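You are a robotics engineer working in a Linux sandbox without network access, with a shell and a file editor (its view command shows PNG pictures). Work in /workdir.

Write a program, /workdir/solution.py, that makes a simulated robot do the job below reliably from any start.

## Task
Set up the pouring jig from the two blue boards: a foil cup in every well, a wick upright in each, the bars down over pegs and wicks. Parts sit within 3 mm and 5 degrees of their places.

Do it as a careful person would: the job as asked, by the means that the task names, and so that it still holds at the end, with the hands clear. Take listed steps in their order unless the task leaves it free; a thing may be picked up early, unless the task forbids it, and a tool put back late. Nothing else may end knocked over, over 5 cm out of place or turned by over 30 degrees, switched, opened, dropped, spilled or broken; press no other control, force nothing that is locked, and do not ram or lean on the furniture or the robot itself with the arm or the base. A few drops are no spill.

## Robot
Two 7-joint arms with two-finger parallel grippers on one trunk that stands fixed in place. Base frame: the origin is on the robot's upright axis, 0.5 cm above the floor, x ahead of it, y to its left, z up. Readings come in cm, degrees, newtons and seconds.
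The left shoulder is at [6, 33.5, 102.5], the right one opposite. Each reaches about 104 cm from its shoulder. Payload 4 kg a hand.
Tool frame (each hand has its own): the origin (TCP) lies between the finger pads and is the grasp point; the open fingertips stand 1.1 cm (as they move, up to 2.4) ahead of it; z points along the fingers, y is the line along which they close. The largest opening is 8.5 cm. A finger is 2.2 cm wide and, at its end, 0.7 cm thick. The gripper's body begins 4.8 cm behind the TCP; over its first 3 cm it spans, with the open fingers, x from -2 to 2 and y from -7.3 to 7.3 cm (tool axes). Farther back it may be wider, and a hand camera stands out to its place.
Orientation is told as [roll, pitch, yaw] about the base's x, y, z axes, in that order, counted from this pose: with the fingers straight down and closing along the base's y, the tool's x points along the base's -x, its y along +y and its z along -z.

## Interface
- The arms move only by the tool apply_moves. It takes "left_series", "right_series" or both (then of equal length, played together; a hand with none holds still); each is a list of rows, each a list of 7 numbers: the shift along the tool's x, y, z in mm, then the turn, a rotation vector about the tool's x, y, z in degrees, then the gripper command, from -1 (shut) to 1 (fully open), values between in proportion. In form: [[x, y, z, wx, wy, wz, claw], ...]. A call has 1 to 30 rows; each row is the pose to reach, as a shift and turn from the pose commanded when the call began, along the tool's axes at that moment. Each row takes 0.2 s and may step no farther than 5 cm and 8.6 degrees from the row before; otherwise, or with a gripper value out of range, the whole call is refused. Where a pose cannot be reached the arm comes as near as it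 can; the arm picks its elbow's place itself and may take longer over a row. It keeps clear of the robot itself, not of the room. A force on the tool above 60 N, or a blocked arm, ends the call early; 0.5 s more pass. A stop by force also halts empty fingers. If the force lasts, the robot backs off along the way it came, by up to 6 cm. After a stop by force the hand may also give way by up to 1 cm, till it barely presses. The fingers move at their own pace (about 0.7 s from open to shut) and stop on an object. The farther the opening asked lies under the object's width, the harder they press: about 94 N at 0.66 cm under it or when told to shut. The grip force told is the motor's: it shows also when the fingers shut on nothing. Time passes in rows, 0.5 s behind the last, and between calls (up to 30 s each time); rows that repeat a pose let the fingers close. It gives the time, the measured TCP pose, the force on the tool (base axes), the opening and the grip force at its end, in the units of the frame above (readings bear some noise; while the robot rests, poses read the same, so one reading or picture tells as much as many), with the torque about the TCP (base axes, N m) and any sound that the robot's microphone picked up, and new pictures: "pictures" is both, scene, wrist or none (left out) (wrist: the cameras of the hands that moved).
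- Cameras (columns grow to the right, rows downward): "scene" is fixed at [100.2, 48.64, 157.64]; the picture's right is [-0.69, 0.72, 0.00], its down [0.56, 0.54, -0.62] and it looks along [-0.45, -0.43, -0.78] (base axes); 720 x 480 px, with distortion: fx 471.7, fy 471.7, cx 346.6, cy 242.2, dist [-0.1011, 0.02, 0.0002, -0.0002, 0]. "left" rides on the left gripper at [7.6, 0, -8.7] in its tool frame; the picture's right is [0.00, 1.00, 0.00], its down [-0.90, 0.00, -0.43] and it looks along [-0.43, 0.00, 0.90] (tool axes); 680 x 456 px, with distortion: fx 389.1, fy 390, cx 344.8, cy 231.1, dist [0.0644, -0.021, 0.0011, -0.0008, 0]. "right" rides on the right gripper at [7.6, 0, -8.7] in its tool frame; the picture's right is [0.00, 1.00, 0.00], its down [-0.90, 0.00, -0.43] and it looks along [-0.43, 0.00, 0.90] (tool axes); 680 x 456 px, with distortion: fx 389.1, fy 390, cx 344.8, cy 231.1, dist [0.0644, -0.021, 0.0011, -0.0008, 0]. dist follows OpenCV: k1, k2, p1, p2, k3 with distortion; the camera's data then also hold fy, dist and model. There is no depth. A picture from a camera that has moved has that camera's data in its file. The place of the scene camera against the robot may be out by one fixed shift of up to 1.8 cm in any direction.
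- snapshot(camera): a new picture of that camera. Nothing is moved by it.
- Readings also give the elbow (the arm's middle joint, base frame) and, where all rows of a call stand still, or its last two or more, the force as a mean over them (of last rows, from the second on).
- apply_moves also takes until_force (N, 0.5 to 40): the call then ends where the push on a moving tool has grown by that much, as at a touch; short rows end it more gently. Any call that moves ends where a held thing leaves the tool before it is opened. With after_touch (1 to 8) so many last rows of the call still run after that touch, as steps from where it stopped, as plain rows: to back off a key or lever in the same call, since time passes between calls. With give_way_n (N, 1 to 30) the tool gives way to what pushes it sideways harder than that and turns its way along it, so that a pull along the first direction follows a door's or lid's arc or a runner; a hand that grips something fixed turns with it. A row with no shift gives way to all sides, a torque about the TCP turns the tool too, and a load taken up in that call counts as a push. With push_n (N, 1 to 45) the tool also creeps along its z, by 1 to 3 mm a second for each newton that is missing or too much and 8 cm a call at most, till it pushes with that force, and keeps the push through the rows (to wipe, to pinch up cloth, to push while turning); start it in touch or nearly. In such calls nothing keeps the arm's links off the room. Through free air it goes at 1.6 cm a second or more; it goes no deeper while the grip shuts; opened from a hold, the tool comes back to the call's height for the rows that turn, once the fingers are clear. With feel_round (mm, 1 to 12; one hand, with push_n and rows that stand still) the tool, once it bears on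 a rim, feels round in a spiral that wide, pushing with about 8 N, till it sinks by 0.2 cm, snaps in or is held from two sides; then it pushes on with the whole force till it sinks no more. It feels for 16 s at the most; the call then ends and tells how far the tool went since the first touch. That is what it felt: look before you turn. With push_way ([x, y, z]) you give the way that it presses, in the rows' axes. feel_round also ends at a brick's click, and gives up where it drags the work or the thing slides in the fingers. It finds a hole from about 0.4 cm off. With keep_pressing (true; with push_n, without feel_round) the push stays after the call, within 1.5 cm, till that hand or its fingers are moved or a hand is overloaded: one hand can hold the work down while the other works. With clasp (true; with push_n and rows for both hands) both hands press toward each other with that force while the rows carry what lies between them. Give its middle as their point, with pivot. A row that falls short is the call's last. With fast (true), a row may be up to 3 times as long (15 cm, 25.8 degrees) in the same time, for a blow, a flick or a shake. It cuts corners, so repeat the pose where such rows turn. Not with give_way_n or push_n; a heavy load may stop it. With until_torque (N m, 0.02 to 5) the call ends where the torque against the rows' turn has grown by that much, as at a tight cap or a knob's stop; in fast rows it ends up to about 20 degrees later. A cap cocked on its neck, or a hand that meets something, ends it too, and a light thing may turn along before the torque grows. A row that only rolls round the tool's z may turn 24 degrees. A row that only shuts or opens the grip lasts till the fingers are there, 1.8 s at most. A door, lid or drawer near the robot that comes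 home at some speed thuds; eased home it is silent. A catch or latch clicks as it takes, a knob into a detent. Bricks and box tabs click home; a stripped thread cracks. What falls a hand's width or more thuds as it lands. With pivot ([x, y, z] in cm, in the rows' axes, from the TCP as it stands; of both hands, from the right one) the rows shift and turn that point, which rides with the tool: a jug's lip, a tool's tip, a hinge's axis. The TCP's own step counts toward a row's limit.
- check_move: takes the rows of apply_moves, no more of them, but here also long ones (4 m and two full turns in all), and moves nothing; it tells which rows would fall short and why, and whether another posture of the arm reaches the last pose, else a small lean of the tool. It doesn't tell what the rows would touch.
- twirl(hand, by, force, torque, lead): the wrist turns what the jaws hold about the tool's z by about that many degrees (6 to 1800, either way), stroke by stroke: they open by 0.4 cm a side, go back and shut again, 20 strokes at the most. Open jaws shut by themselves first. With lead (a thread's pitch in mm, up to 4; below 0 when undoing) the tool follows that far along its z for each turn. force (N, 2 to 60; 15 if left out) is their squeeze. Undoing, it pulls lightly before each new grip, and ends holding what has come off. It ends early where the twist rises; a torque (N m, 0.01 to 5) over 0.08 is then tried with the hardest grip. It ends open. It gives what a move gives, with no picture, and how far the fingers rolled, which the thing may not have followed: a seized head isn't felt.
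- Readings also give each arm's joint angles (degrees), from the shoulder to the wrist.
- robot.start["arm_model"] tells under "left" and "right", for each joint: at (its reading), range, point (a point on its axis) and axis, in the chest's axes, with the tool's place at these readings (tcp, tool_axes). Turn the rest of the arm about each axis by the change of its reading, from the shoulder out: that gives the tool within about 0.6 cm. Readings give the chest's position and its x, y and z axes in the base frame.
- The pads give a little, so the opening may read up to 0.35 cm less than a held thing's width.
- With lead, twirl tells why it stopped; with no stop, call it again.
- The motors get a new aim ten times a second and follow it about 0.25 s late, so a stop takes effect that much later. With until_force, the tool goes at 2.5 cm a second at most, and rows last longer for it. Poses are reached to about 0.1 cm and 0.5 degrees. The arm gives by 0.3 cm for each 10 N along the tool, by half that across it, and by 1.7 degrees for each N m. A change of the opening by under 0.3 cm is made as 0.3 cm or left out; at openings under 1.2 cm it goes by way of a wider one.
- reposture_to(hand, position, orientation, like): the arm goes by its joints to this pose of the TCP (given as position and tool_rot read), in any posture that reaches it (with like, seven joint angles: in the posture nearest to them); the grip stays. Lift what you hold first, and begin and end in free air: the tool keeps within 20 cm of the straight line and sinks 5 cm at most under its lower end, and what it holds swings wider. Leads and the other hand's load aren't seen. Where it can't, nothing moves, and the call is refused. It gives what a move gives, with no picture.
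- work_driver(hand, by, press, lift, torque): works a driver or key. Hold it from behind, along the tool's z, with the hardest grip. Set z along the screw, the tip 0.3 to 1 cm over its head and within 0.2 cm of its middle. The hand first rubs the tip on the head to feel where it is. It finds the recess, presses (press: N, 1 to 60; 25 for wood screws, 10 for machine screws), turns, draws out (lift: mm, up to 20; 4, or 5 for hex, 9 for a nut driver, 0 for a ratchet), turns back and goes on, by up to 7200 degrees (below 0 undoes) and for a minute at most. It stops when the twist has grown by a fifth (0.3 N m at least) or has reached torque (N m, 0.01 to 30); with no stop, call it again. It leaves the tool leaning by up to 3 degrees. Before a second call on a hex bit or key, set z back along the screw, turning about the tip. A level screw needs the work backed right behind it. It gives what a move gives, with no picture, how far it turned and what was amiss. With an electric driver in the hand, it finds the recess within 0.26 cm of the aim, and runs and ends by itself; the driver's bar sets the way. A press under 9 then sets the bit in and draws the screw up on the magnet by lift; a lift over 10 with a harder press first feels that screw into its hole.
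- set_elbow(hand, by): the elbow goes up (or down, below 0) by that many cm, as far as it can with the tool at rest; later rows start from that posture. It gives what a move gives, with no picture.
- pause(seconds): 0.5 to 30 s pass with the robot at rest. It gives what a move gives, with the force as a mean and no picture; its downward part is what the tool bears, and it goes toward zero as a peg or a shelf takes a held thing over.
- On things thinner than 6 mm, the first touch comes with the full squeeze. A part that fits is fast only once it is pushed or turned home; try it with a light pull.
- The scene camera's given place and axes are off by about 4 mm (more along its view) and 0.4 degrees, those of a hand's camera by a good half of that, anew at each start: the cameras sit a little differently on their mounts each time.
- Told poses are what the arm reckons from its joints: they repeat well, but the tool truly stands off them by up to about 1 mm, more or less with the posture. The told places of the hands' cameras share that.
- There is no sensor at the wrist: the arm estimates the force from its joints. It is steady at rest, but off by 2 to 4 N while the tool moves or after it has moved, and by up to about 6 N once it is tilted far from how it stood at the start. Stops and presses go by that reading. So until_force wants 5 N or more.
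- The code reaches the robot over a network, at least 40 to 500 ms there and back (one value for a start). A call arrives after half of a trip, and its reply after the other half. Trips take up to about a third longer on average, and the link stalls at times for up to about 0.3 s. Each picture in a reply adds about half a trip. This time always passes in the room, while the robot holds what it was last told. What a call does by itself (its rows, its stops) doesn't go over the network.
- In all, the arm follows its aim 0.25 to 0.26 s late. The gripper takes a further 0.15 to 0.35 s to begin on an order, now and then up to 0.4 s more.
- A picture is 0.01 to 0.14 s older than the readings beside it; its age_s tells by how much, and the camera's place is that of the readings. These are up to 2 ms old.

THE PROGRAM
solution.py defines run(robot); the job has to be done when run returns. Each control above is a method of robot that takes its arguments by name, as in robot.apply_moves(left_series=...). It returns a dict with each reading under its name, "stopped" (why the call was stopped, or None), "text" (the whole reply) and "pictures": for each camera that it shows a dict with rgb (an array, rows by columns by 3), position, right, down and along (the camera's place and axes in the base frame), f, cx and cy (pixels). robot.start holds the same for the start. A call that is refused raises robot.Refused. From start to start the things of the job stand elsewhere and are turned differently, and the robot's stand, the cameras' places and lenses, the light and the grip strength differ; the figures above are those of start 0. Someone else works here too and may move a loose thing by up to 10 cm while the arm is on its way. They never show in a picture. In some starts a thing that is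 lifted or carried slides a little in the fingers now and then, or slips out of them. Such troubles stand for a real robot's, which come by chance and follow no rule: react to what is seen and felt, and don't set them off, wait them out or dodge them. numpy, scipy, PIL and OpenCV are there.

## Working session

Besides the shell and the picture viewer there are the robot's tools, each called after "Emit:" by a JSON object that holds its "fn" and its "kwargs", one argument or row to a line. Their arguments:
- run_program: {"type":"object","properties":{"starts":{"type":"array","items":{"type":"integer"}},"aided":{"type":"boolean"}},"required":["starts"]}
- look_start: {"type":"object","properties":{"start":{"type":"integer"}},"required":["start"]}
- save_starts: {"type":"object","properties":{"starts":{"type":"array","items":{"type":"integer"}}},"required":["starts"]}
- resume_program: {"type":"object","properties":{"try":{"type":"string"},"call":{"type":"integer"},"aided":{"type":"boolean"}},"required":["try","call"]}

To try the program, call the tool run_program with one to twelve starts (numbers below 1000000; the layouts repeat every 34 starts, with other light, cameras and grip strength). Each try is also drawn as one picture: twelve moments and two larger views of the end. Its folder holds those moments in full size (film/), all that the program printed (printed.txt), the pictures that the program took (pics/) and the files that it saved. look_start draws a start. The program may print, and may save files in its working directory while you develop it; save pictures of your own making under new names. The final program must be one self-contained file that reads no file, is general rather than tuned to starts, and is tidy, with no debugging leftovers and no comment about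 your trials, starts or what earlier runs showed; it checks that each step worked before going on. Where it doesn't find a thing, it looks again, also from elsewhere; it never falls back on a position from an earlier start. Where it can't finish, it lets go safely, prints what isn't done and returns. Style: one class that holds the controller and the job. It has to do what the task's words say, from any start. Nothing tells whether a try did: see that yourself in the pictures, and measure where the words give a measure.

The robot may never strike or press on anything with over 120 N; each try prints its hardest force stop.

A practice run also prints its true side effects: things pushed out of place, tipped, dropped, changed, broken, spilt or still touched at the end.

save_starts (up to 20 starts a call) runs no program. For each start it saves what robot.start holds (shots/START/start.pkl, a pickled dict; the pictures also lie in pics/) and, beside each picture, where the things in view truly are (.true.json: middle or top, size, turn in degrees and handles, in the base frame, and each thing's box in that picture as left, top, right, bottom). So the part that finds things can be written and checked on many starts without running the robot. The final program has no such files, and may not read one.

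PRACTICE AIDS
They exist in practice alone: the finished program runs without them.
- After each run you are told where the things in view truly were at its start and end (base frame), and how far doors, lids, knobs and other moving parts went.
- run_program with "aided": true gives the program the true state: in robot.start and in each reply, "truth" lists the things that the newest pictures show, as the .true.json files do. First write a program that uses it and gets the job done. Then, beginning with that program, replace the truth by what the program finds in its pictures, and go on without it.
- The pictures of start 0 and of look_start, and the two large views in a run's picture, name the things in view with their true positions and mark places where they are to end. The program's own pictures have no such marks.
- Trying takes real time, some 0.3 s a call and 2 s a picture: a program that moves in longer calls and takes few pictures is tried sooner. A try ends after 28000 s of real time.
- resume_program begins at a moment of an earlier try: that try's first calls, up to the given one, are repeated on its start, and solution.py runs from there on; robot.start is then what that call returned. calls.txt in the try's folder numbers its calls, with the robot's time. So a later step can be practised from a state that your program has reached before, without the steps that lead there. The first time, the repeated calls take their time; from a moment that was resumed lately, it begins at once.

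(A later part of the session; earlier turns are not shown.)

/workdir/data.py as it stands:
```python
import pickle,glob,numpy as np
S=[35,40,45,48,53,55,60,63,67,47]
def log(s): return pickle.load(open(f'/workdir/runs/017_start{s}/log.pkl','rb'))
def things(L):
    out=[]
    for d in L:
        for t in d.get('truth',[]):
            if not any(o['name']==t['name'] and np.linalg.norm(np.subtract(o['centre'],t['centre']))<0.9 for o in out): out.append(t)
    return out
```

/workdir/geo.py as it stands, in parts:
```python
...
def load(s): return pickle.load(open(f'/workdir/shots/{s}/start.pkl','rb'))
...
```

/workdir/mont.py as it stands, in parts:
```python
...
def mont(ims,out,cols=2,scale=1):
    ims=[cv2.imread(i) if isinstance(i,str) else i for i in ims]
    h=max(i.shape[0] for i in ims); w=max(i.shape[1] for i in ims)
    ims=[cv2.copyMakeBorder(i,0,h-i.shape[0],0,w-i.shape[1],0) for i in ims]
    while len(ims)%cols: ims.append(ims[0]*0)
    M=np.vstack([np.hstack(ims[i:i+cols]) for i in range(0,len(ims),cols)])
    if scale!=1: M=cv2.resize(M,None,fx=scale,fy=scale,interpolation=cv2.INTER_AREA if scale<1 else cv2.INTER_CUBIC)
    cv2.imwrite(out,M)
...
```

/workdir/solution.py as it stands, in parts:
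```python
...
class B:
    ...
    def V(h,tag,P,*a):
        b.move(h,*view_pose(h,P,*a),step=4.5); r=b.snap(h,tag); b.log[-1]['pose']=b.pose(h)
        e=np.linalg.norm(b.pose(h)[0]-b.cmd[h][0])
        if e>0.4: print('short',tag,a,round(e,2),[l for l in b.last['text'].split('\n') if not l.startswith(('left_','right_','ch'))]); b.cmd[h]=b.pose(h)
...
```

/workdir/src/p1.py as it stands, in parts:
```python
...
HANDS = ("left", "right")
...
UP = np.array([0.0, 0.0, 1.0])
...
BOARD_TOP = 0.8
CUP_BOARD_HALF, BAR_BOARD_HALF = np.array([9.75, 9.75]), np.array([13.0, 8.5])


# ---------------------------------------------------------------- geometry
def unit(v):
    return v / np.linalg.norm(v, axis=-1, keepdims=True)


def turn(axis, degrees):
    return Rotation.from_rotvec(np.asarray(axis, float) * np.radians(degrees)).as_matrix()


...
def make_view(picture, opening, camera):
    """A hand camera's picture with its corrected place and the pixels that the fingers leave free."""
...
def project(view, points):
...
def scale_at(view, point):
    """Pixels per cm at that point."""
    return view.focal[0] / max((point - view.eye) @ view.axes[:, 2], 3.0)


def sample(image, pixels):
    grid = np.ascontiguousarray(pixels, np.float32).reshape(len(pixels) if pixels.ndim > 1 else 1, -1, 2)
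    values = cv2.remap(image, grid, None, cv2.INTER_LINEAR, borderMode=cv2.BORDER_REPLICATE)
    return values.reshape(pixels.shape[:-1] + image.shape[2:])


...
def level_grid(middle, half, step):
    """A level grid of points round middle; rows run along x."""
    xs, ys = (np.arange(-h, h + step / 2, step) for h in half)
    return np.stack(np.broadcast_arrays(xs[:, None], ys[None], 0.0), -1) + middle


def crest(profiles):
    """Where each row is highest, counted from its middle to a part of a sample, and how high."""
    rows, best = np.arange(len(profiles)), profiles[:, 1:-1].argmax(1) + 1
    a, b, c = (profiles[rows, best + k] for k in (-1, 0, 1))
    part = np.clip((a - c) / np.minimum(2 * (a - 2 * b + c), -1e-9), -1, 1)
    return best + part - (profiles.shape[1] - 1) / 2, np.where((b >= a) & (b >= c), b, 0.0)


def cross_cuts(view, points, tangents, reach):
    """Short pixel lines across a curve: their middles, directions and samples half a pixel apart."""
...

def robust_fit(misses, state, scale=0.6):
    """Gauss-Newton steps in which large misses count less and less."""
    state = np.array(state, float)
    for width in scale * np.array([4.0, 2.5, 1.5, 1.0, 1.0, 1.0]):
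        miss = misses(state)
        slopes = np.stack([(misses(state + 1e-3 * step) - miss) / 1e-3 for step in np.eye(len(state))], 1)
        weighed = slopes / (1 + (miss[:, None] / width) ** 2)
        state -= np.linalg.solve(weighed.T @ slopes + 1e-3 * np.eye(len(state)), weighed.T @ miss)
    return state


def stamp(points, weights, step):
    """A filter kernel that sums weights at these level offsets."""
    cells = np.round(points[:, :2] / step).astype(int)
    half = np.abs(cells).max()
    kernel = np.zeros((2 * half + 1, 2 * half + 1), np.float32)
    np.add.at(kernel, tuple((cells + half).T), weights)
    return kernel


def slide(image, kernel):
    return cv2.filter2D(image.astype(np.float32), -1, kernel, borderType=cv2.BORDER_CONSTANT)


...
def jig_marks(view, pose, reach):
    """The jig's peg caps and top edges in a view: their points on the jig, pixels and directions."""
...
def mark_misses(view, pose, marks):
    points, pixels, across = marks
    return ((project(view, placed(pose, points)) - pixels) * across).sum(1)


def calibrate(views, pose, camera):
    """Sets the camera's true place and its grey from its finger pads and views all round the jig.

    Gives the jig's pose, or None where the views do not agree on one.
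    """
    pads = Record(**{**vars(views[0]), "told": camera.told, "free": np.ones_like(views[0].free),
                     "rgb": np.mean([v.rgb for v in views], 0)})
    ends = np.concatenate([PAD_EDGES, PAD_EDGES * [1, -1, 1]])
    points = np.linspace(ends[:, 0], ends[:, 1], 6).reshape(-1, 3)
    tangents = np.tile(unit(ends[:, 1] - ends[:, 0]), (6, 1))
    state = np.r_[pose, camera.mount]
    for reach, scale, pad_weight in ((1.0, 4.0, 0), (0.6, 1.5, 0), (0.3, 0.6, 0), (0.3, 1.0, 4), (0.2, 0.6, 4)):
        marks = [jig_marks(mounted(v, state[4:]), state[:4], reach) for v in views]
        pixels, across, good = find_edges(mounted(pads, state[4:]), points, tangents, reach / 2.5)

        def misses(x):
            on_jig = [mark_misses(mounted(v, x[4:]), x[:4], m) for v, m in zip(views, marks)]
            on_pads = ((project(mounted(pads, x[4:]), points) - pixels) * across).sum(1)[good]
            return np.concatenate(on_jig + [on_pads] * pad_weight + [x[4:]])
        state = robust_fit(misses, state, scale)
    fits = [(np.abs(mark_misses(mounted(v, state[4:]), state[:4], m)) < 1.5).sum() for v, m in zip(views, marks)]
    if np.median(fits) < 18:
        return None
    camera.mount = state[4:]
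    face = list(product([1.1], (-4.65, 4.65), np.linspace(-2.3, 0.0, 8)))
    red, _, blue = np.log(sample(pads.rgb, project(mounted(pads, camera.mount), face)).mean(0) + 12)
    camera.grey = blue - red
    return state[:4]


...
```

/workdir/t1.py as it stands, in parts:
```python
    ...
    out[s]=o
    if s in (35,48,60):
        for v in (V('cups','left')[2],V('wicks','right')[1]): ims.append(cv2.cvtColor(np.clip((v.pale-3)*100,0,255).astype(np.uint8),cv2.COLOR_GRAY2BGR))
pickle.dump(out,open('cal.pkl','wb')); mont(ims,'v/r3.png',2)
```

View /workdir/v/r3.png

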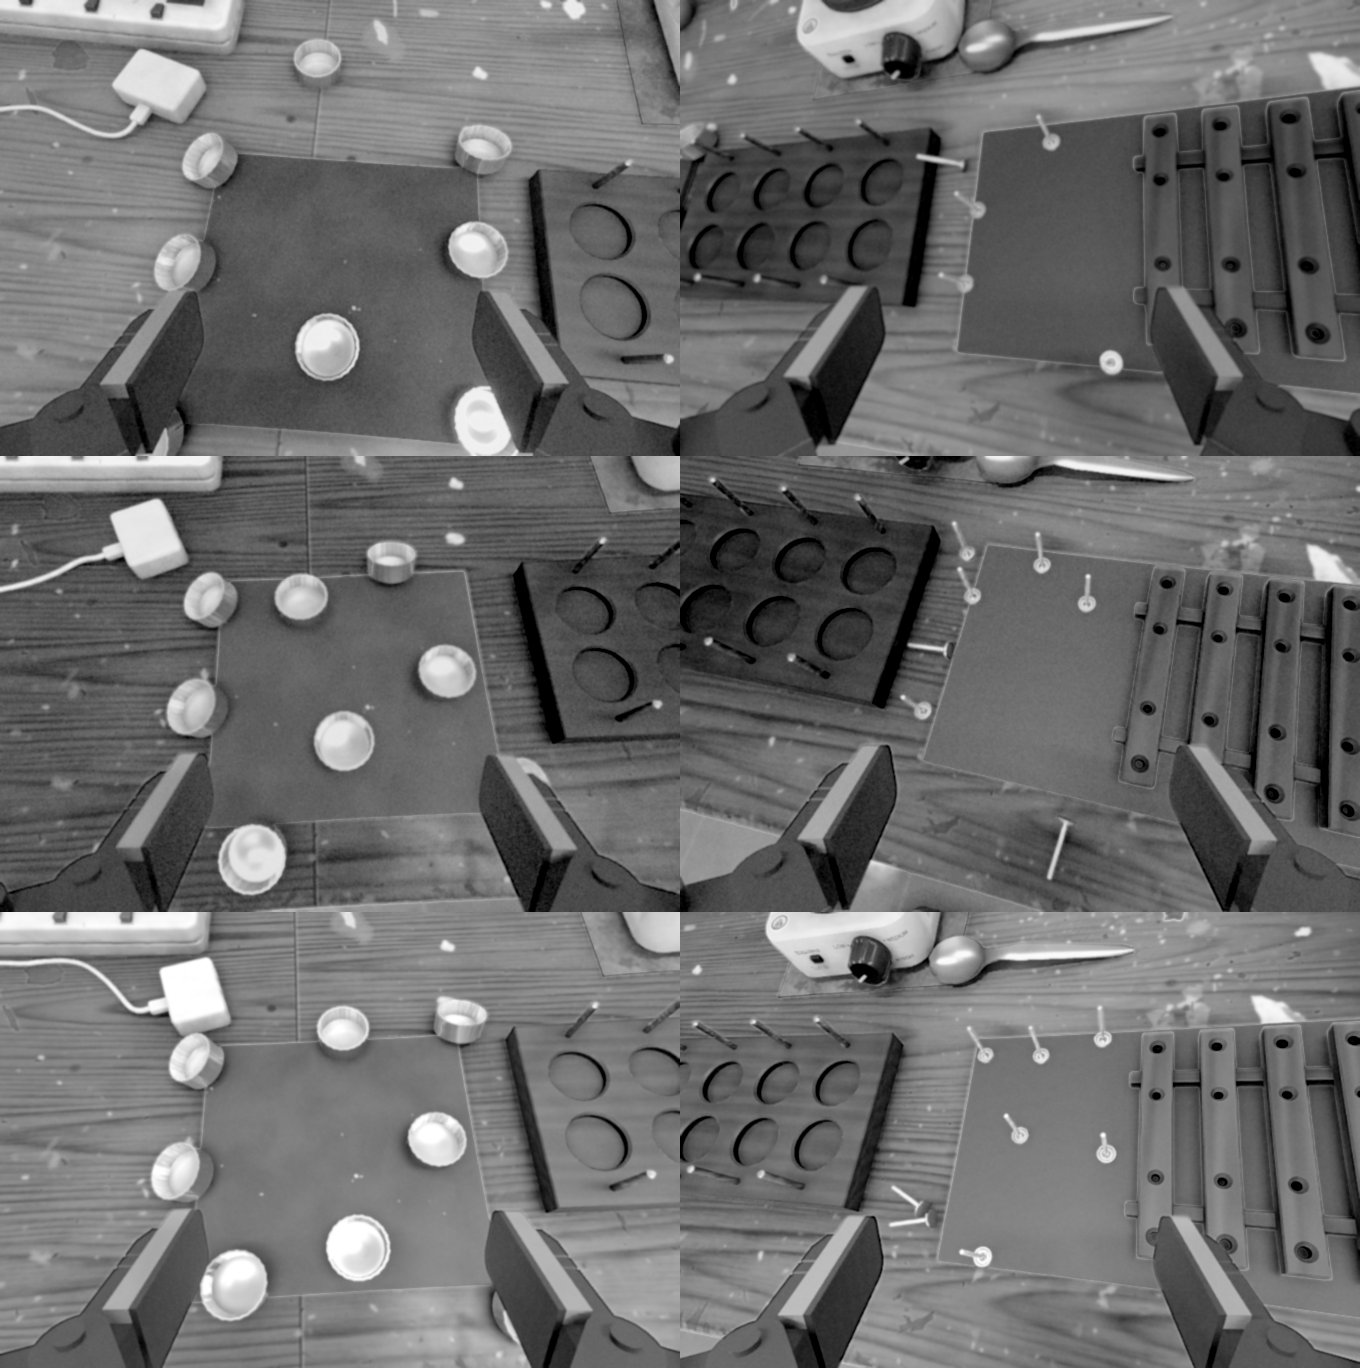

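```bash
cd /workdir && python3 - <<'E'
s=open('src/p1.py').read()
s=s.replace("""    state = np.r_[pose, camera.mount]
    for reach, scale, pad_weight in ((1.0, 4.0, 0), (0.6, 1.5, 0), (0.3, 0.6, 0), (0.3, 1.0, 4), (0.2, 0.6, 4)):
""","""    state = np.r_[fit_jig(views, pose, (1.0, 0.6), 4)[0], camera.mount]
    for reach, scale, pad_weight in ((0.6, 1.5, 0), (0.3, 0.6, 0), (0.3, 1.0, 4), (0.2, 0.6, 4)):
""")
s=s.replace("+ [x[4:]])","+ [x[4:]] * 2)")
s=s.replace('''def calibrate(views''','''def fit_jig(views, pose, reaches=(0.5, 0.25), freedom=3):
    """Refines the jig's x, y and yaw (with freedom 4, also its height); tells how many marks agree."""
    ways = np.eye(4)[[0, 1, 3, 2][:freedom]]
    for reach in reaches:
        marks = [jig_marks(v, pose, reach) for v in views]

        def misses(x):
            return np.concatenate([mark_misses(v, pose + x @ ways, m) for v, m in zip(views, marks)] + [x / 2])
        pose = pose + robust_fit(misses, np.zeros(freedom), 3 * reach) @ ways
    return pose, (np.abs(misses(np.zeros(freedom))) < 1.5).sum() - freedom


def calibrate(views''')
open('src/p1.py','w').write(s)
E
sed -i 's/^    if s in (35,48,60):/    if s in (35,53,63):/; s/(v.pale-3)\*100/(v.log[...,2]-3)*100/; s/for v in (V(.cups.,.left.)\[2\],V(.wicks.,.right.)\[1\])/for v in V("wicks","right")[:2]/' t1.py
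python3 t1.py | cut -c1-110
cat > src/p2.py <<'E'


# ---------------------------------------------------------------- finding cups

def circle(axes, count):
    """Unit vectors all round each of these axes."""
    first = unit(np.cross(axes, [0.8, 0.5, 0.01]))
    angles = np.linspace(0, 2 * np.pi, count, endpoint=False)[:, None]
    return first[..., None, :] * np.cos(angles) + np.cross(axes, first)[..., None, :] * np.sin(angles)


def leaning(tilts, count):
    """Directions at these tilts from upright, count of them all round for each."""
    return np.array([turn(UP, 360 * k / count) @ turn([0, 1, 0], tilt) @ UP
                     for tilt in tilts for k in range(count if tilt else 1)])


def peaks(score, grid, least, apart, most):
    """The highest points of a map that lie well apart."""
    score, found = score.copy(), []
    while len(found) < most and score.max() > least:
        found.append(grid.reshape(-1, 3)[score.argmax()])
        score[np.linalg.norm(grid - found[-1], axis=-1) < apart] = least
    return found


def rim_scores(view, middles, axes):
    """How clearly a pale rim shows for each middle and axis, and the part of it that is in sight."""
    base, spokes = middles.mean(0), circle(axes, 20)
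    shifts = (project(view, middles) - project(view, base))[:, None, None].astype(np.float32)
    inner, outer = (shifts + project(view, base + (CUP_RADIUS + d) * spokes).astype(np.float32) for d in (-0.15, 0.2))
    free = sample(view.free, outer)
    drop = np.clip((sample(view.pale, inner) - sample(view.pale, outer)) / 0.3, -0.5, 1)
    return (drop * free).mean(2), free.mean(2)


def fit_cup(views, rim, axis):
    """Refines a cup's rim; its score is the part of the rim that lies on edges."""
    for reach in (0.3, 0.2, 0.15):
        spokes, marks = circle(axis, 48), []
        for view in views:
            pixels, across, cuts = cross_cuts(view, rim + CUP_RADIUS * spokes, np.cross(axis, spokes), reach)
            pale = cv2.GaussianBlur(sample(view.pale, cuts), (9, 1), 1.4)
            outward = np.sign(((pixels - project(view, rim)) * across).sum(1))[:, None]
            shift, drop = crest((pale[:, :-2] - pale[:, 2:]) * outward)
            marks.append((pixels + across * shift[:, None] / 2, across, drop > 0.02,
                          sample(view.free, cuts).min(1) > 0.99))

        def misses(x):
            points = rim + x[:3] + CUP_RADIUS * (spokes + np.cross(x[3:] @ spokes[[0, 12]], spokes))
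            return np.concatenate([((project(v, points) - pixels) * across).sum(1)[sharp & free] / scale_at(v, rim)
                                   for v, (pixels, across, sharp, free) in zip(views, marks)] + [x / 20]) * 15
        state = robust_fit(misses, np.zeros(5), 0.8)
        score = ((np.abs(misses(state)) < 1.2).sum() - 5) / max(sum(m[3].sum() for m in marks), 60)
        rim, axis = rim + state[:3], unit(axis + np.cross(state[3:] @ spokes[[0, 12]], axis))
    return Record(rim=rim, axis=axis, middle=rim - axis * CUP_HEIGHT / 2, score=score)


def search_cups(views, table, middle, half):
    """All cups that stand mouth up in that area."""
    step = 0.3
    grid = level_grid([*middle[:2], table + 2.0], half, step)
    spokes = circle(UP, 24)
    kernel = stamp(np.concatenate([spokes * r for r in (0.6, 1.3, 3.0)]), np.repeat([1, 1, -2], 24) / 48, step)
    blobs, seen = 0.0, 0.3
    for view in views:
        pixels = project(view, grid)
        free = sample(view.free, pixels)
        blobs, seen = blobs + free * slide(sample(view.pale, pixels), kernel), seen + free
    axes, cups = leaning((0, 20), 8), []
    for spot in peaks(blobs / seen, grid, 0.2, 3.0, 20):
        middles = np.concatenate([level_grid(spot + [0, 0, z], (1.2, 1.2), 0.2).reshape(-1, 3)
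                                  for z in np.arange(-0.4, 1.7, 0.4)])
        score, free = np.sum([rim_scores(v, middles, axes) for v in views], 0)
        score = score / np.maximum(free, 1.5)
        where, which = np.unravel_index(score.argmax(), score.shape)
        if score.max() > 0.45:
            cup = fit_cup(views, middles[where], axes[which])
            cup.first = score.max()
            if cup.score > 0.3 and all(np.linalg.norm(cup.rim - other.rim) > 2 for other in cups):
                cups.append(cup)
    return cups
E
python3 - <<'E'
s=open('/workdir/src/p1.py').read()
s=s.replace("np.array([13.0, 8.5])\n","np.array([13.0, 8.5])\nCUP_RADIUS, CUP_HEIGHT = 1.92, 1.6\n")
open('/workdir/src/p1.py','w').write(s)
E
cat > lib.py <<'E'
import glob,pickle,time
exec(''.join(open(f).read() for f in sorted(glob.glob('/workdir/src/p[0-9].py'))))
from data import *; from mont import mont
np.set_printoptions(precision=2,suppress=True,linewidth=200)
CAL=pickle.load(open('/workdir/cal.pkl','rb'))
def views_of(s,L,tag,h=HANDS): return [make_view(d['pictures'][d['cam']],8.5,CAL[s][d['cam']]) for d in L if d['tag']==tag and d['cam'] in h]
def bgr(v): return np.ascontiguousarray(v.rgb[...,::-1].astype(np.uint8))
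def draw(im,v,P,col=(0,0,255),closed=False,k=1): cv2.polylines(im,[np.round(((project(v,P)+.5)*k-.5)*16).astype(np.int32)],closed,col,1,cv2.LINE_AA,4)
E
cat > t3.py <<'E'
from lib import *
for s in S:
    L=log(s); T=[t for t in things(L) if 'cup' in t['name']]; V=views_of(s,L,'cups')+views_of(s,L,'over',['left'])
    t0=time.time(); C=search_cups(V,CAL[s]['jigleft'][2],CAL[s]['boards'][0],(24,24)); print(s,len(C),round(time.time()-t0,1))
    for c in C:
        t=min(T,key=lambda t:np.linalg.norm(t['centre']-c.middle)); e=c.middle-t['centre']
        if np.abs(e).max()>0.15 or c.score<0.75 or abs(np.degrees(np.arccos(c.axis[2]))-t['tilt'])>4: print('  ',e,round(np.degrees(np.arccos(c.axis[2]))),t['tilt'],round(c.first,2),round(c.score,2))
E
python3 t3.py
```

```text
35 left [-0.13  0.03 -0.06] -83.68 [ 0.11  0.12 -0.11  0.01  0.14 -0.03] 0.12 [0.08, 0.2, 0.09, 0.2, 0.12, 0.1
35 right [-0.08  0.06 -0.04] -83.67 [ 0.26 -0.01 -0.27 -0.01 -0.13 -0.05] 0.17 
40 left [-0.    0.05 -0.01] -95.49 [-0.12  0.23 -0.17  0.19  0.37  0.05] -0.04 [-0.08, 0.02, -0.01, 0.06, 0.02
40 right [0.02 0.08 0.08] -95.57 [ 0.12 -0.04 -0.13 -0.11 -0.32 -0.1 ] 0.0 
45 left [-0.03  0.05 -0.06] -121.38 [-0.18 -0.08 -0.54  0.45 -0.2   0.05] 0.07 [0.06, 0.06, 0.0, 0.11, 0.03, 0
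45 right [-0.06  0.01  0.07] -121.43 [-0.01 -0.03  0.05  0.06  0.36 -0.11] 0.07 
48 left [-0.08 -0.07  0.01] -92.77 [-0.13 -0.13 -0.24 -0.09  0.05 -0.29] -0.28 [-0.2, -0.19, -0.25, -0.2, -0.1
48 right [-0.05 -0.07  0.08] -92.87 [-0.25 -0.03  0.08 -0.09 -0.05 -0.14] -0.02 
53 left [-0.03  0.04  0.02] -16.14 [-0.03  0.01  0.19  0.19 -0.14 -0.05] -0.02 [-0.01, 0.0, -0.01, 0.01, 0.02,
53 right [-0.06 -0.03  0.02] -16.17 [-0.06  0.08 -0.1   0.21  0.14  0.07] 0.03 
55 left [ 0.   -0.02  0.01] -91.19 [-0.4   0.09  0.47  0.18 -0.33  0.12] 0.08 [0.1, 0.14, 0.05, 0.18, 0.09, 0.
55 right [-0.07  0.05  0.02] -91.22 [-0.12  0.08  0.02  0.15  0.05  0.  ] -0.01 
60 left [-0.04  0.02 -0.  ] -86.68 [-0.13 -0.    0.24  0.12  0.01 -0.17] -0.03 [0.05, 0.01, -0.17, 0.03, 0.04,
60 right [ 0.03 -0.01  0.06] -86.7 [ 0.16 -0.45 -0.04  0.11  0.11 -0.16] 0.03 
63 left [-0.2   0.09 -0.03] -4.41 [-0.11  0.26 -0.11  0.06 -0.18 -1.79] -0.19 [-0.03, -0.04, -0.05, -0.04, -0.
63 right [-0.05  0.07  0.02] -6.21 [-0.06 -0.04  0.15 -0.01  0.07 -0.2 ] 0.02 
67 left [-0.04  0.04  0.04] -91.29 [-0.07  0.02 -0.34  0.04 -0.01  0.1 ] -0.08 [-0.03, -0.03, -0.04, -0.03, -0
67 right [-0.06 -0.01  0.02] -91.32 [-0.21 -0.02 -0.13  0.01 -0.    0.16] 0.01 
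47 left [ 0.01 -0.03 -0.1 ] -86.31 [-0.38 -0.03 -0.07 -0.3   0.32 -0.18] 0.07 [0.08, 0.1, 0.15, 0.11, 0.1, 0.1
47 right [0.04 0.09 0.  ] -86.12 [ 0.2  -0.27 -0.5   0.37 -0.13 -0.12] -0.01 
35 1 0.6
   [11.46 10.23  0.47] 17 27 0.51 0.43
40 4 0.7
   [14.33 12.42 -0.36] 51 16 0.55 0.39
   [13.71  7.56 -1.89] 3 16 0.57 0.43
   [12.23 -0.17  0.21] 17 16 0.61 0.5
   [12.83  2.45 -0.95] 28 16 0.53 0.31
45 4 0.7
   [13.61 12.99 -0.09] 31 15 0.6 0.4
   [13.39 -0.19  0.84] 23 15 0.68 0.56
   [13.26  7.77 -0.23] 33 15 0.62 0.37
   [12.71  1.49  1.48] 13 15 0.57 0.4
48 3 0.7
   [13.2  12.78  1.42] 25 25 0.56 0.4
   [13.87  1.07  0.03] 27 25 0.7 0.46
   [13.91  7.7   1.11] 30 25 0.56 0.37
53 4 0.7
   [15.13  8.05  0.15] 18 0 0.66 0.46
   [15.67 13.16  0.23] 24 0 0.68 0.44
   [15.44  5.83 -0.18] 31 0 0.48 0.47
   [  4.33 -14.22  -0.38] 8 18 0.45 0.69
55 1 0.6
   [ 0.44 10.68 -0.59] 0 18 0.55 0.34
60 1 0.6
   [12.82 10.19 -0.09] 25 25 0.56 0.49
63 5 0.7
   [10.89 10.59 -0.36] 16 16 0.69 0.38
   [16.39 11.91 -0.55] 19 0 0.63 0.35
   [10.83 12.71 -0.06] 24 16 0.6 0.41
   [14.71 16.45  0.81] 24 0 0.58 0.38
   [  4.32 -15.31  -0.15] 20 0 0.51 0.4
67 4 0.7
   [13.02 19.41  0.38] 17 20 0.49 0.44
   [10.68  9.25  0.62] 5 20 0.69 0.32
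   [10.24 16.35  0.44] 25 20 0.65 0.43
   [ 9.31 20.59  1.13] 23 20 0.52 0.38
47 0 0.6
```

View /workdir/v/r3.png

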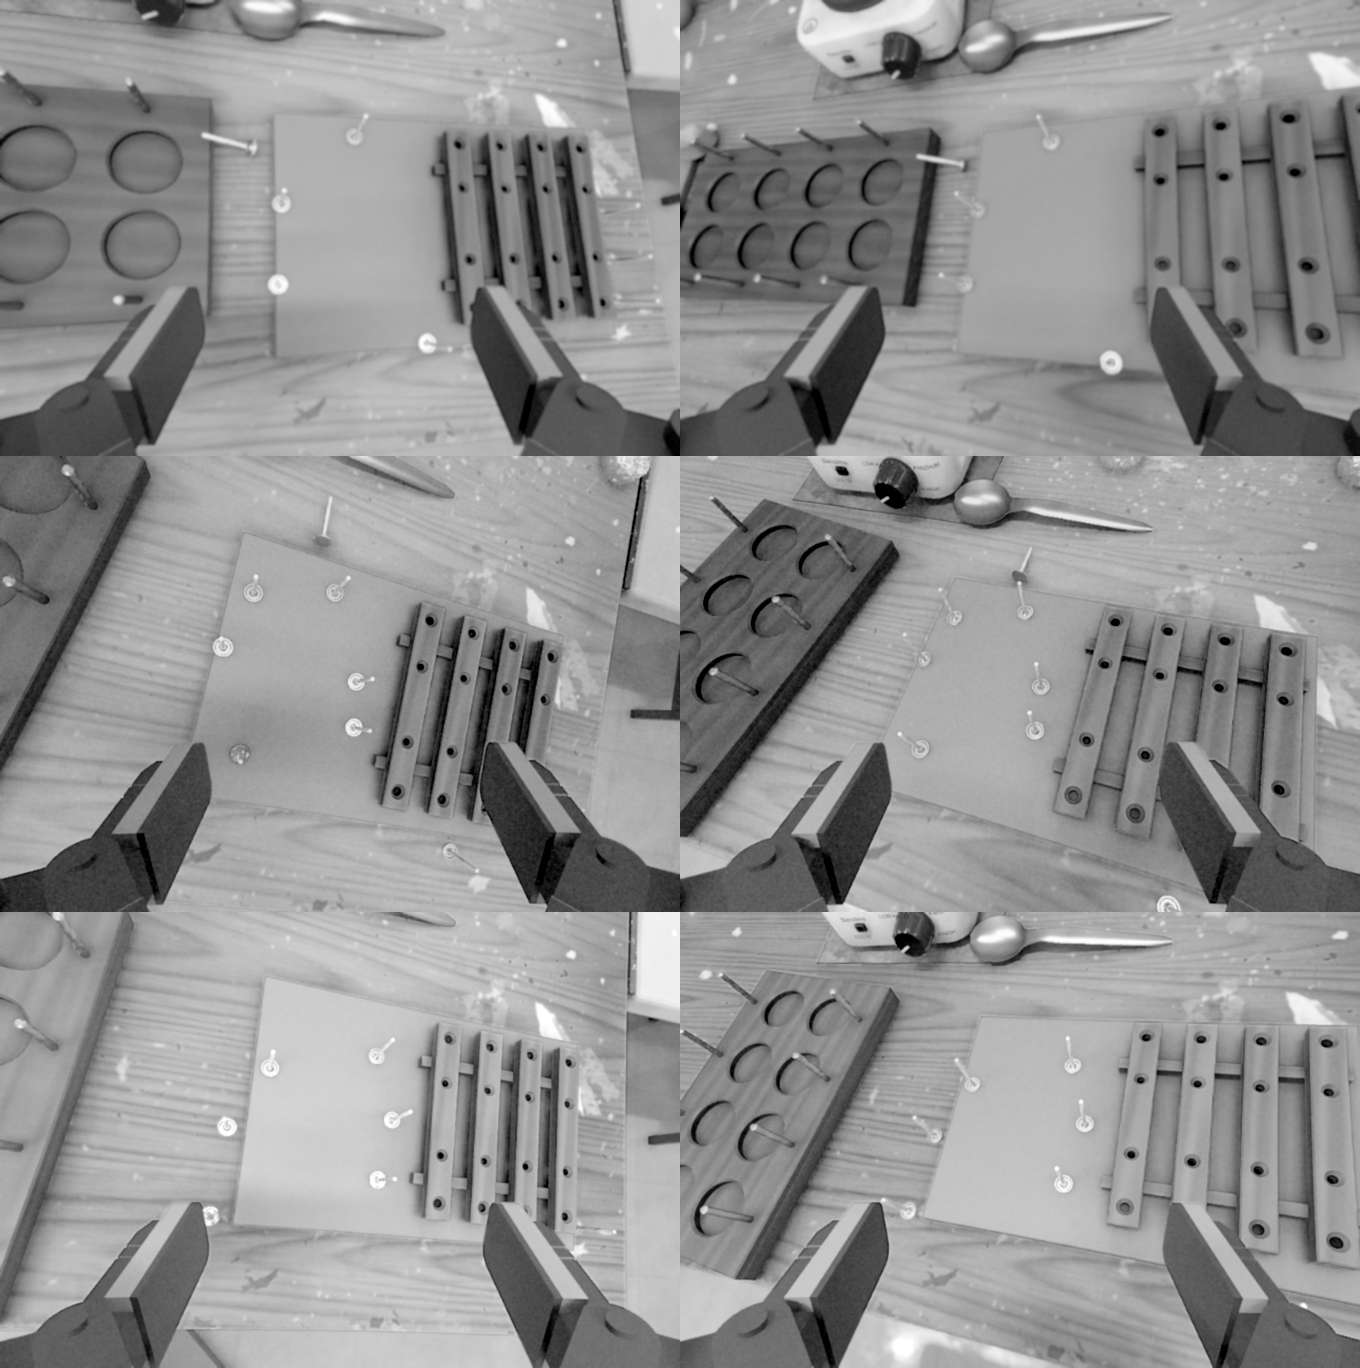

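```bash
cd /workdir && cat > t4.py <<'E'
from lib import *
s=63; L=log(s); V=views_of(s,L,'jig',['left']); ims=[]
for v in V[:4]:
    im=bgr(v); m=jig_marks(v,CAL[s]['jigleft'],0.3); e=mark_misses(v,CAL[s]['jigleft'],m)
    for p,k in zip(m[1],e): cv2.circle(im,tuple(int(a) for a in p),2,(0,255,0) if abs(k)<1 else (0,0,255),-1)
    ims.append(im); print(np.median(np.abs(e)))
for d in L:
    if d['cam']=='left':
        p=d['pictures']['left']; R=d['pose'][1]; print(d['tag'],p['age_s'],R.T@(np.array(p['position'])-d['pose'][0]),R.T@p['right'])
mont(ims,'v/r3.png',2)
s=40; L=log(s); T=[t for t in things(L) if 'cup' in t['name']]; V=views_of(s,L,'cups')+views_of(s,L,'over',['left'])
for t in T:
    if t['tilt']==0:
        c=np.add(t['centre'],[0,0,.8]); print([np.round(np.ravel(rim_scores(v,c[None],UP[None])),2) for v in V]); f=fit_cup(V,c,UP); print(f.rim-c,f.axis,f.score)
E
python3 t4.py
```

```text
0.7395471334457966
0.8156915009021561
0.9601795151829717
0.46366792544722046
over 0.044 [ 7.6   0.06 -8.72] [-0.  1.  0.]
jig 0.039 [ 7.67  0.07 -8.69] [-0.  1.  0.]
jig 0.051 [ 7.65  0.05 -8.71] [-0.  1.  0.]
jig 0.033 [ 7.61  0.08 -8.73] [-0.  1. -0.]
jig 0.034 [ 7.54  0.08 -8.75] [0. 1. 0.]
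jig 0.05 [ 7.64  0.11 -8.66] [-0.  1.  0.]
jig 0.055 [ 7.63  0.03 -8.71] [-0.  1.  0.]
cups 0.029 [ 7.62  0.07 -8.69] [-0.  1.  0.]
cups 0.034 [ 7.61  0.01 -8.7 ] [-0.  1. -0.]
cups 0.048 [ 7.62  0.08 -8.72] [-0.  1.  0.]
cup 0.032 [ 7.63  0.13 -8.7 ] [-0.  1.  0.]
cup 0.043 [ 7.65  0.07 -8.71] [-0.  1.  0.]
[array([1., 1.], dtype=float32), array([1., 1.], dtype=float32), array([1., 1.], dtype=float32), array([1., 1.], dtype=float32)]
[ 0.08 -0.02  0.12] [0.1  0.01 0.99] 0.7760416666666666
[array([0., 0.], dtype=float32), array([0.3, 0.3], dtype=float32), array([0., 0.], dtype=float32), array([0.97, 1.  ], dtype=float32)]
[0.13 0.14 1.16] [0.13 0.52 0.84] 0.9333333333333333
[array([1., 1.], dtype=float32), array([1., 1.], dtype=float32), array([1., 1.], dtype=float32), array([1., 1.], dtype=float32)]
[-0.02  0.05  0.12] [-0.06  0.04  1.  ] 0.765625
[array([1., 1.], dtype=float32), array([1., 1.], dtype=float32), array([1., 1.], dtype=float32), array([1., 1.], dtype=float32)]
[0.08 0.05 0.05] [-0.03  0.08  1.  ] 0.8020833333333334
[array([1., 1.], dtype=float32), array([1., 1.], dtype=float32), array([1., 1.], dtype=float32), array([1., 1.], dtype=float32)]
[-0.    0.03  0.04] [-0.07  0.04  1.  ] 0.8958333333333334
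```

View /workdir/v/r3.png

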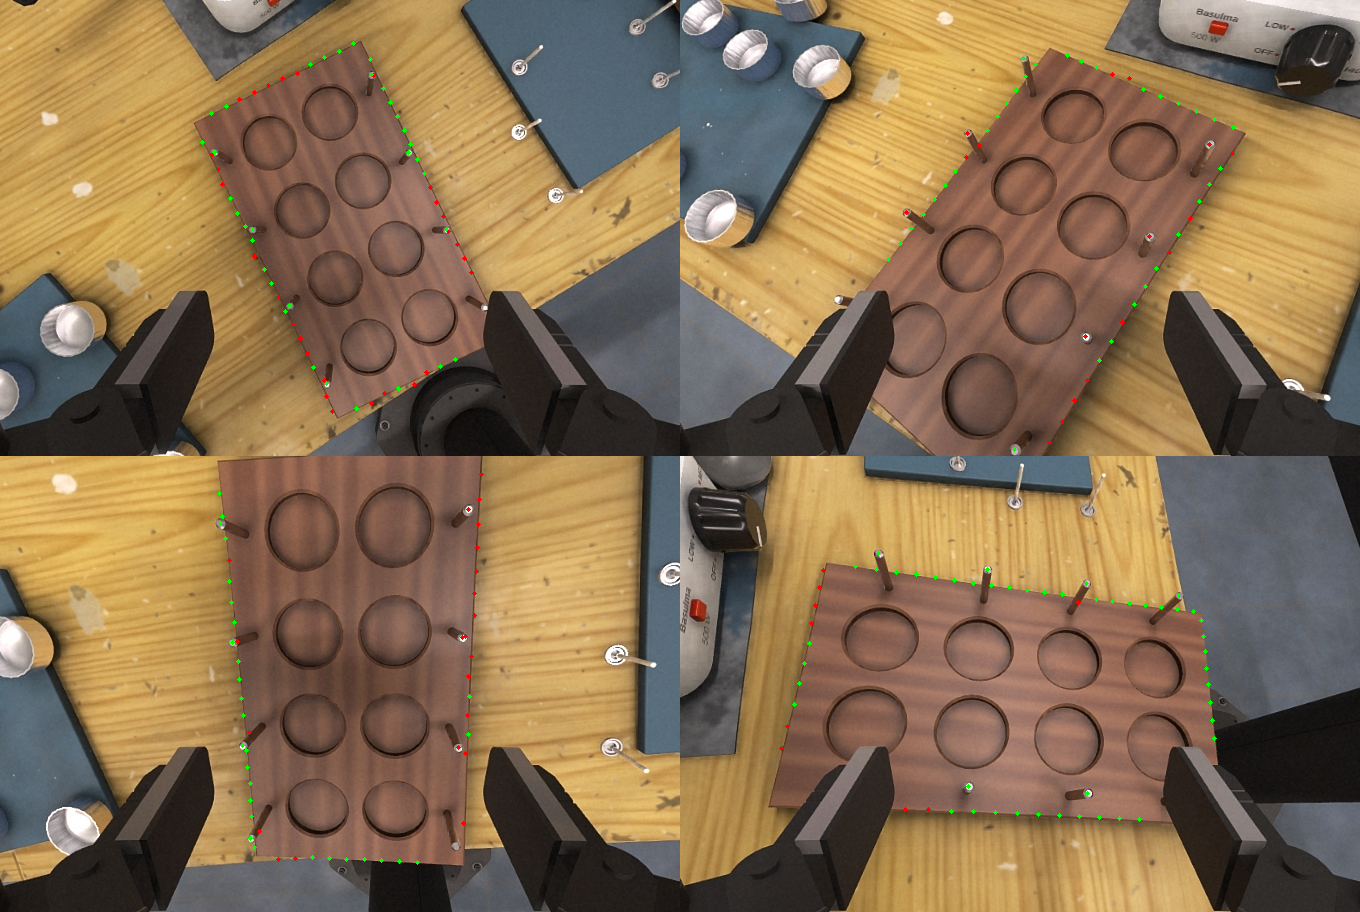

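```bash
cd /workdir && cat > t4.py <<'E'
from lib import *
s=40; L=log(s); T=[t for t in things(L) if 'cup' in t['name']]; V=views_of(s,L,'cups')+views_of(s,L,'over',['left'])
print(CAL[s]['boards'],[t['centre'] for t in T])
table=CAL[s]['jigleft'][2]; middle=CAL[s]['boards'][0]; half=(24,24); views=V
step = 0.3
grid = level_grid([*middle[:2], table + 2.0], half, step)
spokes = circle(UP, 24)
kernel = stamp(np.concatenate([spokes * r for r in (0.6, 1.3, 3.0)]), np.repeat([1, 1, -2], 24) / 48, step)
blobs, seen = 0.0, 0.3; ims=[]
for view in views:
    pixels = project(view, grid)
    free = sample(view.free, pixels)
    blobs, seen = blobs + free * slide(sample(view.pale, pixels), kernel), seen + free
    ims.append(sample(view.rgb,pixels)[...,::-1].astype(np.uint8))
ims.append(cv2.cvtColor(np.clip(blobs/seen*150+50,0,255).astype(np.uint8),cv2.COLOR_GRAY2BGR))
print(peaks(blobs/seen,grid,.2,3,20))
mont(ims,'v/r3.png',5,1.5)
E
python3 t4.py
```

```text
[array([ 65.9 ,  25.2 ,  75.58, -96.  ]), array([ 60.8 , -30.6 ,  75.58, -96.  ])] [[57.6, 37.8, 76.7], [59.1, 25.9, 77.1], [58.5, 17.1, 77.1], [65.5, 35.7, 77.0], [65.7, 25.2, 77.1], [66.4, 17.6, 77.1], [75.2, 35.7, 76.8], [73.9, 18.4, 77.1]]
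[array([88.7 , 48.  , 77.49]), array([88.7 , 42.6 , 77.49]), array([88.1 , 35.4 , 77.49]), array([87.8 ,  2.4 , 77.49]), array([78.5 , 48.  , 77.49]), array([74.9 ,  2.4 , 77.49]), array([57.2 ,  2.4 , 77.49]), array([82.7 , 48.  , 77.49]), array([62.3 , 48.  , 77.49]), array([67.4 , 48.  , 77.49]), array([83.6 ,  2.4 , 77.49]), array([73.1 , 48.  , 77.49]), array([79.7 ,  2.4 , 77.49]), array([88.1 , 38.4 , 77.49]), array([67.7 ,  2.4 , 77.49]), array([43.1 , 18.6 , 77.49]), array([62.6 ,  2.4 , 77.49]), array([53.3 , 48.  , 77.49]), array([71.9 ,  2.4 , 77.49]), array([88.1 , 21.  , 77.49])]
```

View /workdir/v/r3.png

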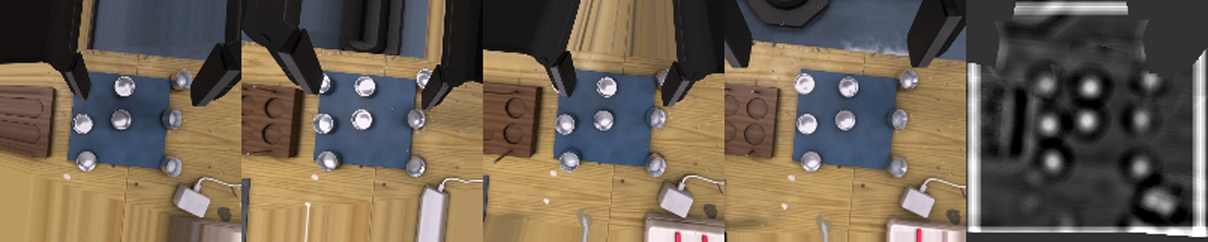

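```bash
cd /workdir && python3 - <<'E'
s=open('src/p1.py').read()
s=s.replace("borderType=cv2.BORDER_CONSTANT","borderType=cv2.BORDER_REPLICATE")
a=s.index('def robust_fit'); b=s.index('def stamp')
s=s[:a]+'''def robust_fit(misses, state, scale, stiffness):
    """Gauss-Newton steps in which large misses count less and less; stiffness draws the state to zero."""
    state = np.array(state, float)
    spring = np.eye(len(state)) * stiffness
    for width in scale * np.array([4.0, 2.5, 1.5, 1.0, 1.0, 1.0]):
        miss = misses(state)
        slopes = np.stack([(misses(state + 1e-3 * step) - miss) / 1e-3 for step in np.eye(len(state))], 1)
        weighed = slopes / (1 + (miss[:, None] / width) ** 2)
        state -= np.linalg.solve(weighed.T @ slopes + spring + 1e-3 * np.eye(len(state)),
                                 weighed.T @ miss + spring @ state)
    return state


'''+s[b:]
s=s.replace(""" for v, m in zip(views, marks)] + [x / 2])
        pose = pose + robust_fit(misses, np.zeros(freedom), 3 * reach) @ ways
    return pose, (np.abs(misses(np.zeros(freedom))) < 1.5).sum() - freedom""",""" for v, m in zip(views, marks)])
        pose = pose + robust_fit(misses, np.zeros(freedom), 3 * reach, 0.3) @ ways
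    return pose, (np.abs(misses(np.zeros(freedom))) < 1.5).sum()""")
s=s.replace("""[on_pads] * pad_weight + [x[4:]] * 2)
        state = robust_fit(misses, state, scale)""","""[on_pads] * pad_weight)
        state = robust_fit(misses, state, scale, scale ** 2 * np.repeat([0, 20, 60], [4, 5, 1]))""")
open('src/p1.py','w').write(s)
s=open('src/p2.py').read()
s=s.replace("""in zip(views, marks)] + [x / 20]) * 15
        state = robust_fit(misses, np.zeros(5), 0.8)
        score = ((np.abs(misses(state)) < 1.2).sum() - 5) /""","""in zip(views, marks)]) * 15
        state = robust_fit(misses, np.zeros(5), 0.8, [1, 1, 10, 60, 60])
        score = (np.abs(misses(state)) < 1.2).sum() /""")
open('src/p2.py','w').write(s)
E
python3 t1.py | cut -c1-80 | grep -E "^(63|47|35)"; python3 t3.py
```

```text
35 left [-0.13  0.03 -0.06] -83.68 [ 0.11  0.12 -0.11  0.01  0.14 -0.03] 0.12 [0
35 right [-0.08  0.06 -0.04] -83.67 [ 0.26 -0.01 -0.27 -0.01 -0.12 -0.05] 0.17 
63 left [-0.2   0.03 -0.06] -6.22 [-0.23  0.1  -0.04 -0.19  0.19 -0.13] -0.13 [-
63 right [-0.05  0.07  0.02] -6.21 [-0.06 -0.04  0.15 -0.01  0.07 -0.2 ] 0.02 
47 left [ 0.02 -0.02 -0.1 ] -86.32 [-0.38 -0.03 -0.07 -0.29  0.29 -0.17] 0.07 [0
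47 right [0.03 0.09 0.  ] -86.13 [ 0.21 -0.27 -0.5   0.36 -0.13 -0.12] -0.01 
35 11 0.9
   [-0.24 -0.08  0.19] 6 0 0.96 0.7
   [-0.14 -0.05 -0.06] 4 0 0.97 0.76
   [-0.14 -0.11  0.56] 10 0 0.96 0.8
   [ 1.47 10.14  0.85] 16 0 0.69 0.48
   [-0.06 -0.02  0.06] 23 24 0.86 0.66
   [ 0.01  0.06 -0.81] 12 27 0.82 0.41
   [-0.18 -0.   -0.03] 14 16 0.87 0.77
   [-0.17 -0.03 -0.07] 3 0 0.99 0.69
   [ 0.14  0.08 -0.42] 20 20 0.49 0.4
   [11.48 10.24  0.51] 19 27 0.51 0.4
   [-0.05 -5.25 -0.11] 9 20 0.49 0.36
40 10 1.0
   [ 0.01 -0.03  0.13] 5 0 0.99 0.75
   [ 0.1  -0.02  0.05] 5 0 1.0 0.81
   [ 0.05 -0.01  0.04] 5 0 1.0 0.89
   [ 0.13 -0.08  0.2 ] 11 14 0.87 0.85
   [ 0.   -0.21  0.67] 20 0 0.91 0.87
   [12.8  -0.05 -0.91] 8 16 0.61 0.55
   [13.83  7.47 -0.9 ] 26 16 0.57 0.42
45 12 0.9
   [-0.05  0.06  0.07] 4 0 0.99 0.69
   [-0.03  0.05 -0.02] 4 0 1.0 0.81
   [ 0.04  0.05 -0.02] 5 0 1.0 0.76
   [-0.11  0.11 -0.01] 6 0 1.0 0.78
   [0.01 0.07 0.03] 3 0 1.0 0.72
   [-0.06  0.08  0.07] 5 0 1.0 0.9
   [13.3  -0.25  1.18] 35 15 0.68 0.35
   [13.63 13.02 -0.15] 30 15 0.58 0.42
   [12.67  6.89  1.11] 30 15 0.65 0.48
   [13.2   2.11  0.39] 15 15 0.56 0.3
48 15 1.0
   [-0.03 -0.08  0.11] 5 0 1.0 0.75
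   [-0.11 -0.11  0.24] 7 0 1.0 0.7
   [-0.03 -0.05  0.19] 6 0 1.0 0.65
   [-0.01 -0.18  0.08] 11 14 0.94 0.87
   [ 5.33  4.9  -0.09] 52 25 0.57 0.33
   [13.48  0.75  0.78] 23 25 0.71 0.32
   [-0.35 -0.74 -0.69] 36 24 0.81 0.73
   [12.81  7.62  1.52] 28 25 0.65 0.38
   [13.25  3.28 -0.06] 26 25 0.63 0.39
   [11.75  1.08 -1.14] 19 24 0.46 0.33
   [13.94 13.7  -0.06] 25 25 0.56 0.37
   [ 7.23 -7.63 -0.5 ] 5 24 0.49 0.8
53 11 0.9
   [-0.05 -0.02  0.07] 7 0 1.0 0.82
   [-0.03 -0.01  0.03] 4 0 1.0 0.83
   [0.03 0.04 0.03] 5 0 1.0 0.85
   [ 0.02 -0.01  0.  ] 4 0 1.0 0.89
   [ 7.17  9.75 -0.06] 61 0 0.53 0.39
   [0.01 0.12 0.17] 15 18 0.98 0.94
   [15.71 13.18  0.19] 24 0 0.68 0.42
   [15.14  8.05  0.15] 18 0 0.56 0.46
55 10 0.8
   [ 0.13 -0.01  0.14] 6 0 1.0 0.69
   [ 0.13 -0.04  0.04] 7 0 1.0 0.73
   [ 0.15 -0.04  0.02] 7 0 0.99 0.72
   [0.11 0.05 0.03] 7 0 1.0 0.78
   [0.09 0.   0.05] 5 0 1.0 0.78
   [ 0.21 -0.06 -0.01] 6 0 0.99 0.67
   [ 0.02 -0.   -0.11] 17 22 0.97 0.74
   [17.61 10.34 -0.45] 49 18 0.58 0.45
   [13.84 10.18 -1.45] 27 0 0.49 0.42
60 10 1.0
   [0.03 0.07 0.12] 6 0 0.99 0.83
   [-0.04  0.1   0.17] 6 0 1.0 0.73
   [0.   0.08 0.09] 5 0 1.0 0.68
   [-0.    0.14  0.01] 5 0 1.0 0.83
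   [-0.53  0.11 -1.31] 16 14 0.9 0.74
   [13.81  2.83 -1.13] 9 25 0.71 0.45
   [12.8  10.18 -0.07] 25 25 0.72 0.46
63 12 1.0
   [-0.1  -0.05 -0.09] 4 0 1.0 0.69
   [-0.16  0.04 -0.08] 3 0 1.0 0.77
   [-0.14 -0.05 -0.2 ] 13 16 0.98 0.73
   [-0.16 -0.04  0.01] 6 0 1.0 0.78
   [-0.25  0.03 -0.05] 6 0 1.0 0.73
   [-0.09 -0.12 -0.13] 5 0 0.99 0.69
   [-0.17  0.01 -0.05] 5 0 0.99 0.7
   [11.35  9.79 -0.5 ] 15 16 0.68 0.34
   [15.5  15.81  0.47] 21 0 0.64 0.32
   [10.18 11.2   1.84] 21 16 0.63 0.35
   [15.83 20.69  0.68] 7 0 0.63 0.33
67 11 1.0
   [0.02 0.02 0.16] 5 0 1.0 0.72
   [0.02 0.04 0.09] 5 0 1.0 0.77
   [0.01 0.02 0.12] 5 0 1.0 0.8
   [0.02 0.06 0.16] 6 0 1.0 0.79
   [0.02 0.08 0.07] 5 0 1.0 0.89
   [-0.06  0.03  0.11] 5 0 0.97 0.74
   [10.23 16.35  0.44] 25 20 0.67 0.42
   [10.92  8.93  0.42] 15 20 0.49 0.33
   [-0.67 -9.73 -0.69] 5 0 0.49 0.82
47 9 0.9
   [ 0.04  0.01 -0.03] 2 0 0.98 0.74
   [0.02 0.05 0.01] 4 0 0.99 0.72
   [ 0.14 -0.33  0.54] 3 0 0.77 0.8
   [-0.   -0.58  1.34] 26 28 0.86 0.65
   [10.56  6.44 -0.86] 35 20 0.55 0.45
```

```bash
cd /workdir && cat > t4.py <<'E'
from lib import *
ims=[]
def crop(v,P,r=3.2,n=220):
    p=project(v,P); k=n/(2*r*scale_at(v,P)); M=np.array([[k,0,n/2-k*p[0]],[0,k,n/2-k*p[1]]])
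    return cv2.warpAffine(bgr(v),M,(n,n),flags=cv2.INTER_CUBIC),M
for s,idx in ((55,[0]),(60,[0]),(35,[7]),(47,[2]),(48,[1])):
    L=log(s); T=[t for t in things(L) if 'cup' in t['name']]; V=views_of(s,L,'cups')+views_of(s,L,'over',['left']); W=views_of(s,L,'cup')
    C=search_cups(V,CAL[s]['jigleft'][2],CAL[s]['boards'][0],(24,24))
    for i in idx:
        c=min(C,key=lambda c:np.linalg.norm(T[i]['centre']-c.middle))
        for v in V+W:
            im,M=crop(v,c.middle)
            for p in project(v,c.rim+CUP_RADIUS*circle(c.axis,24)): cv2.circle(im,tuple(int(a) for a in M@[*p,1]),1,(0,0,255),-1)
            ims.append(im)
mont(ims,'v/r3.png',6)
E
python3 t4.py
```

```text
(no output)
```

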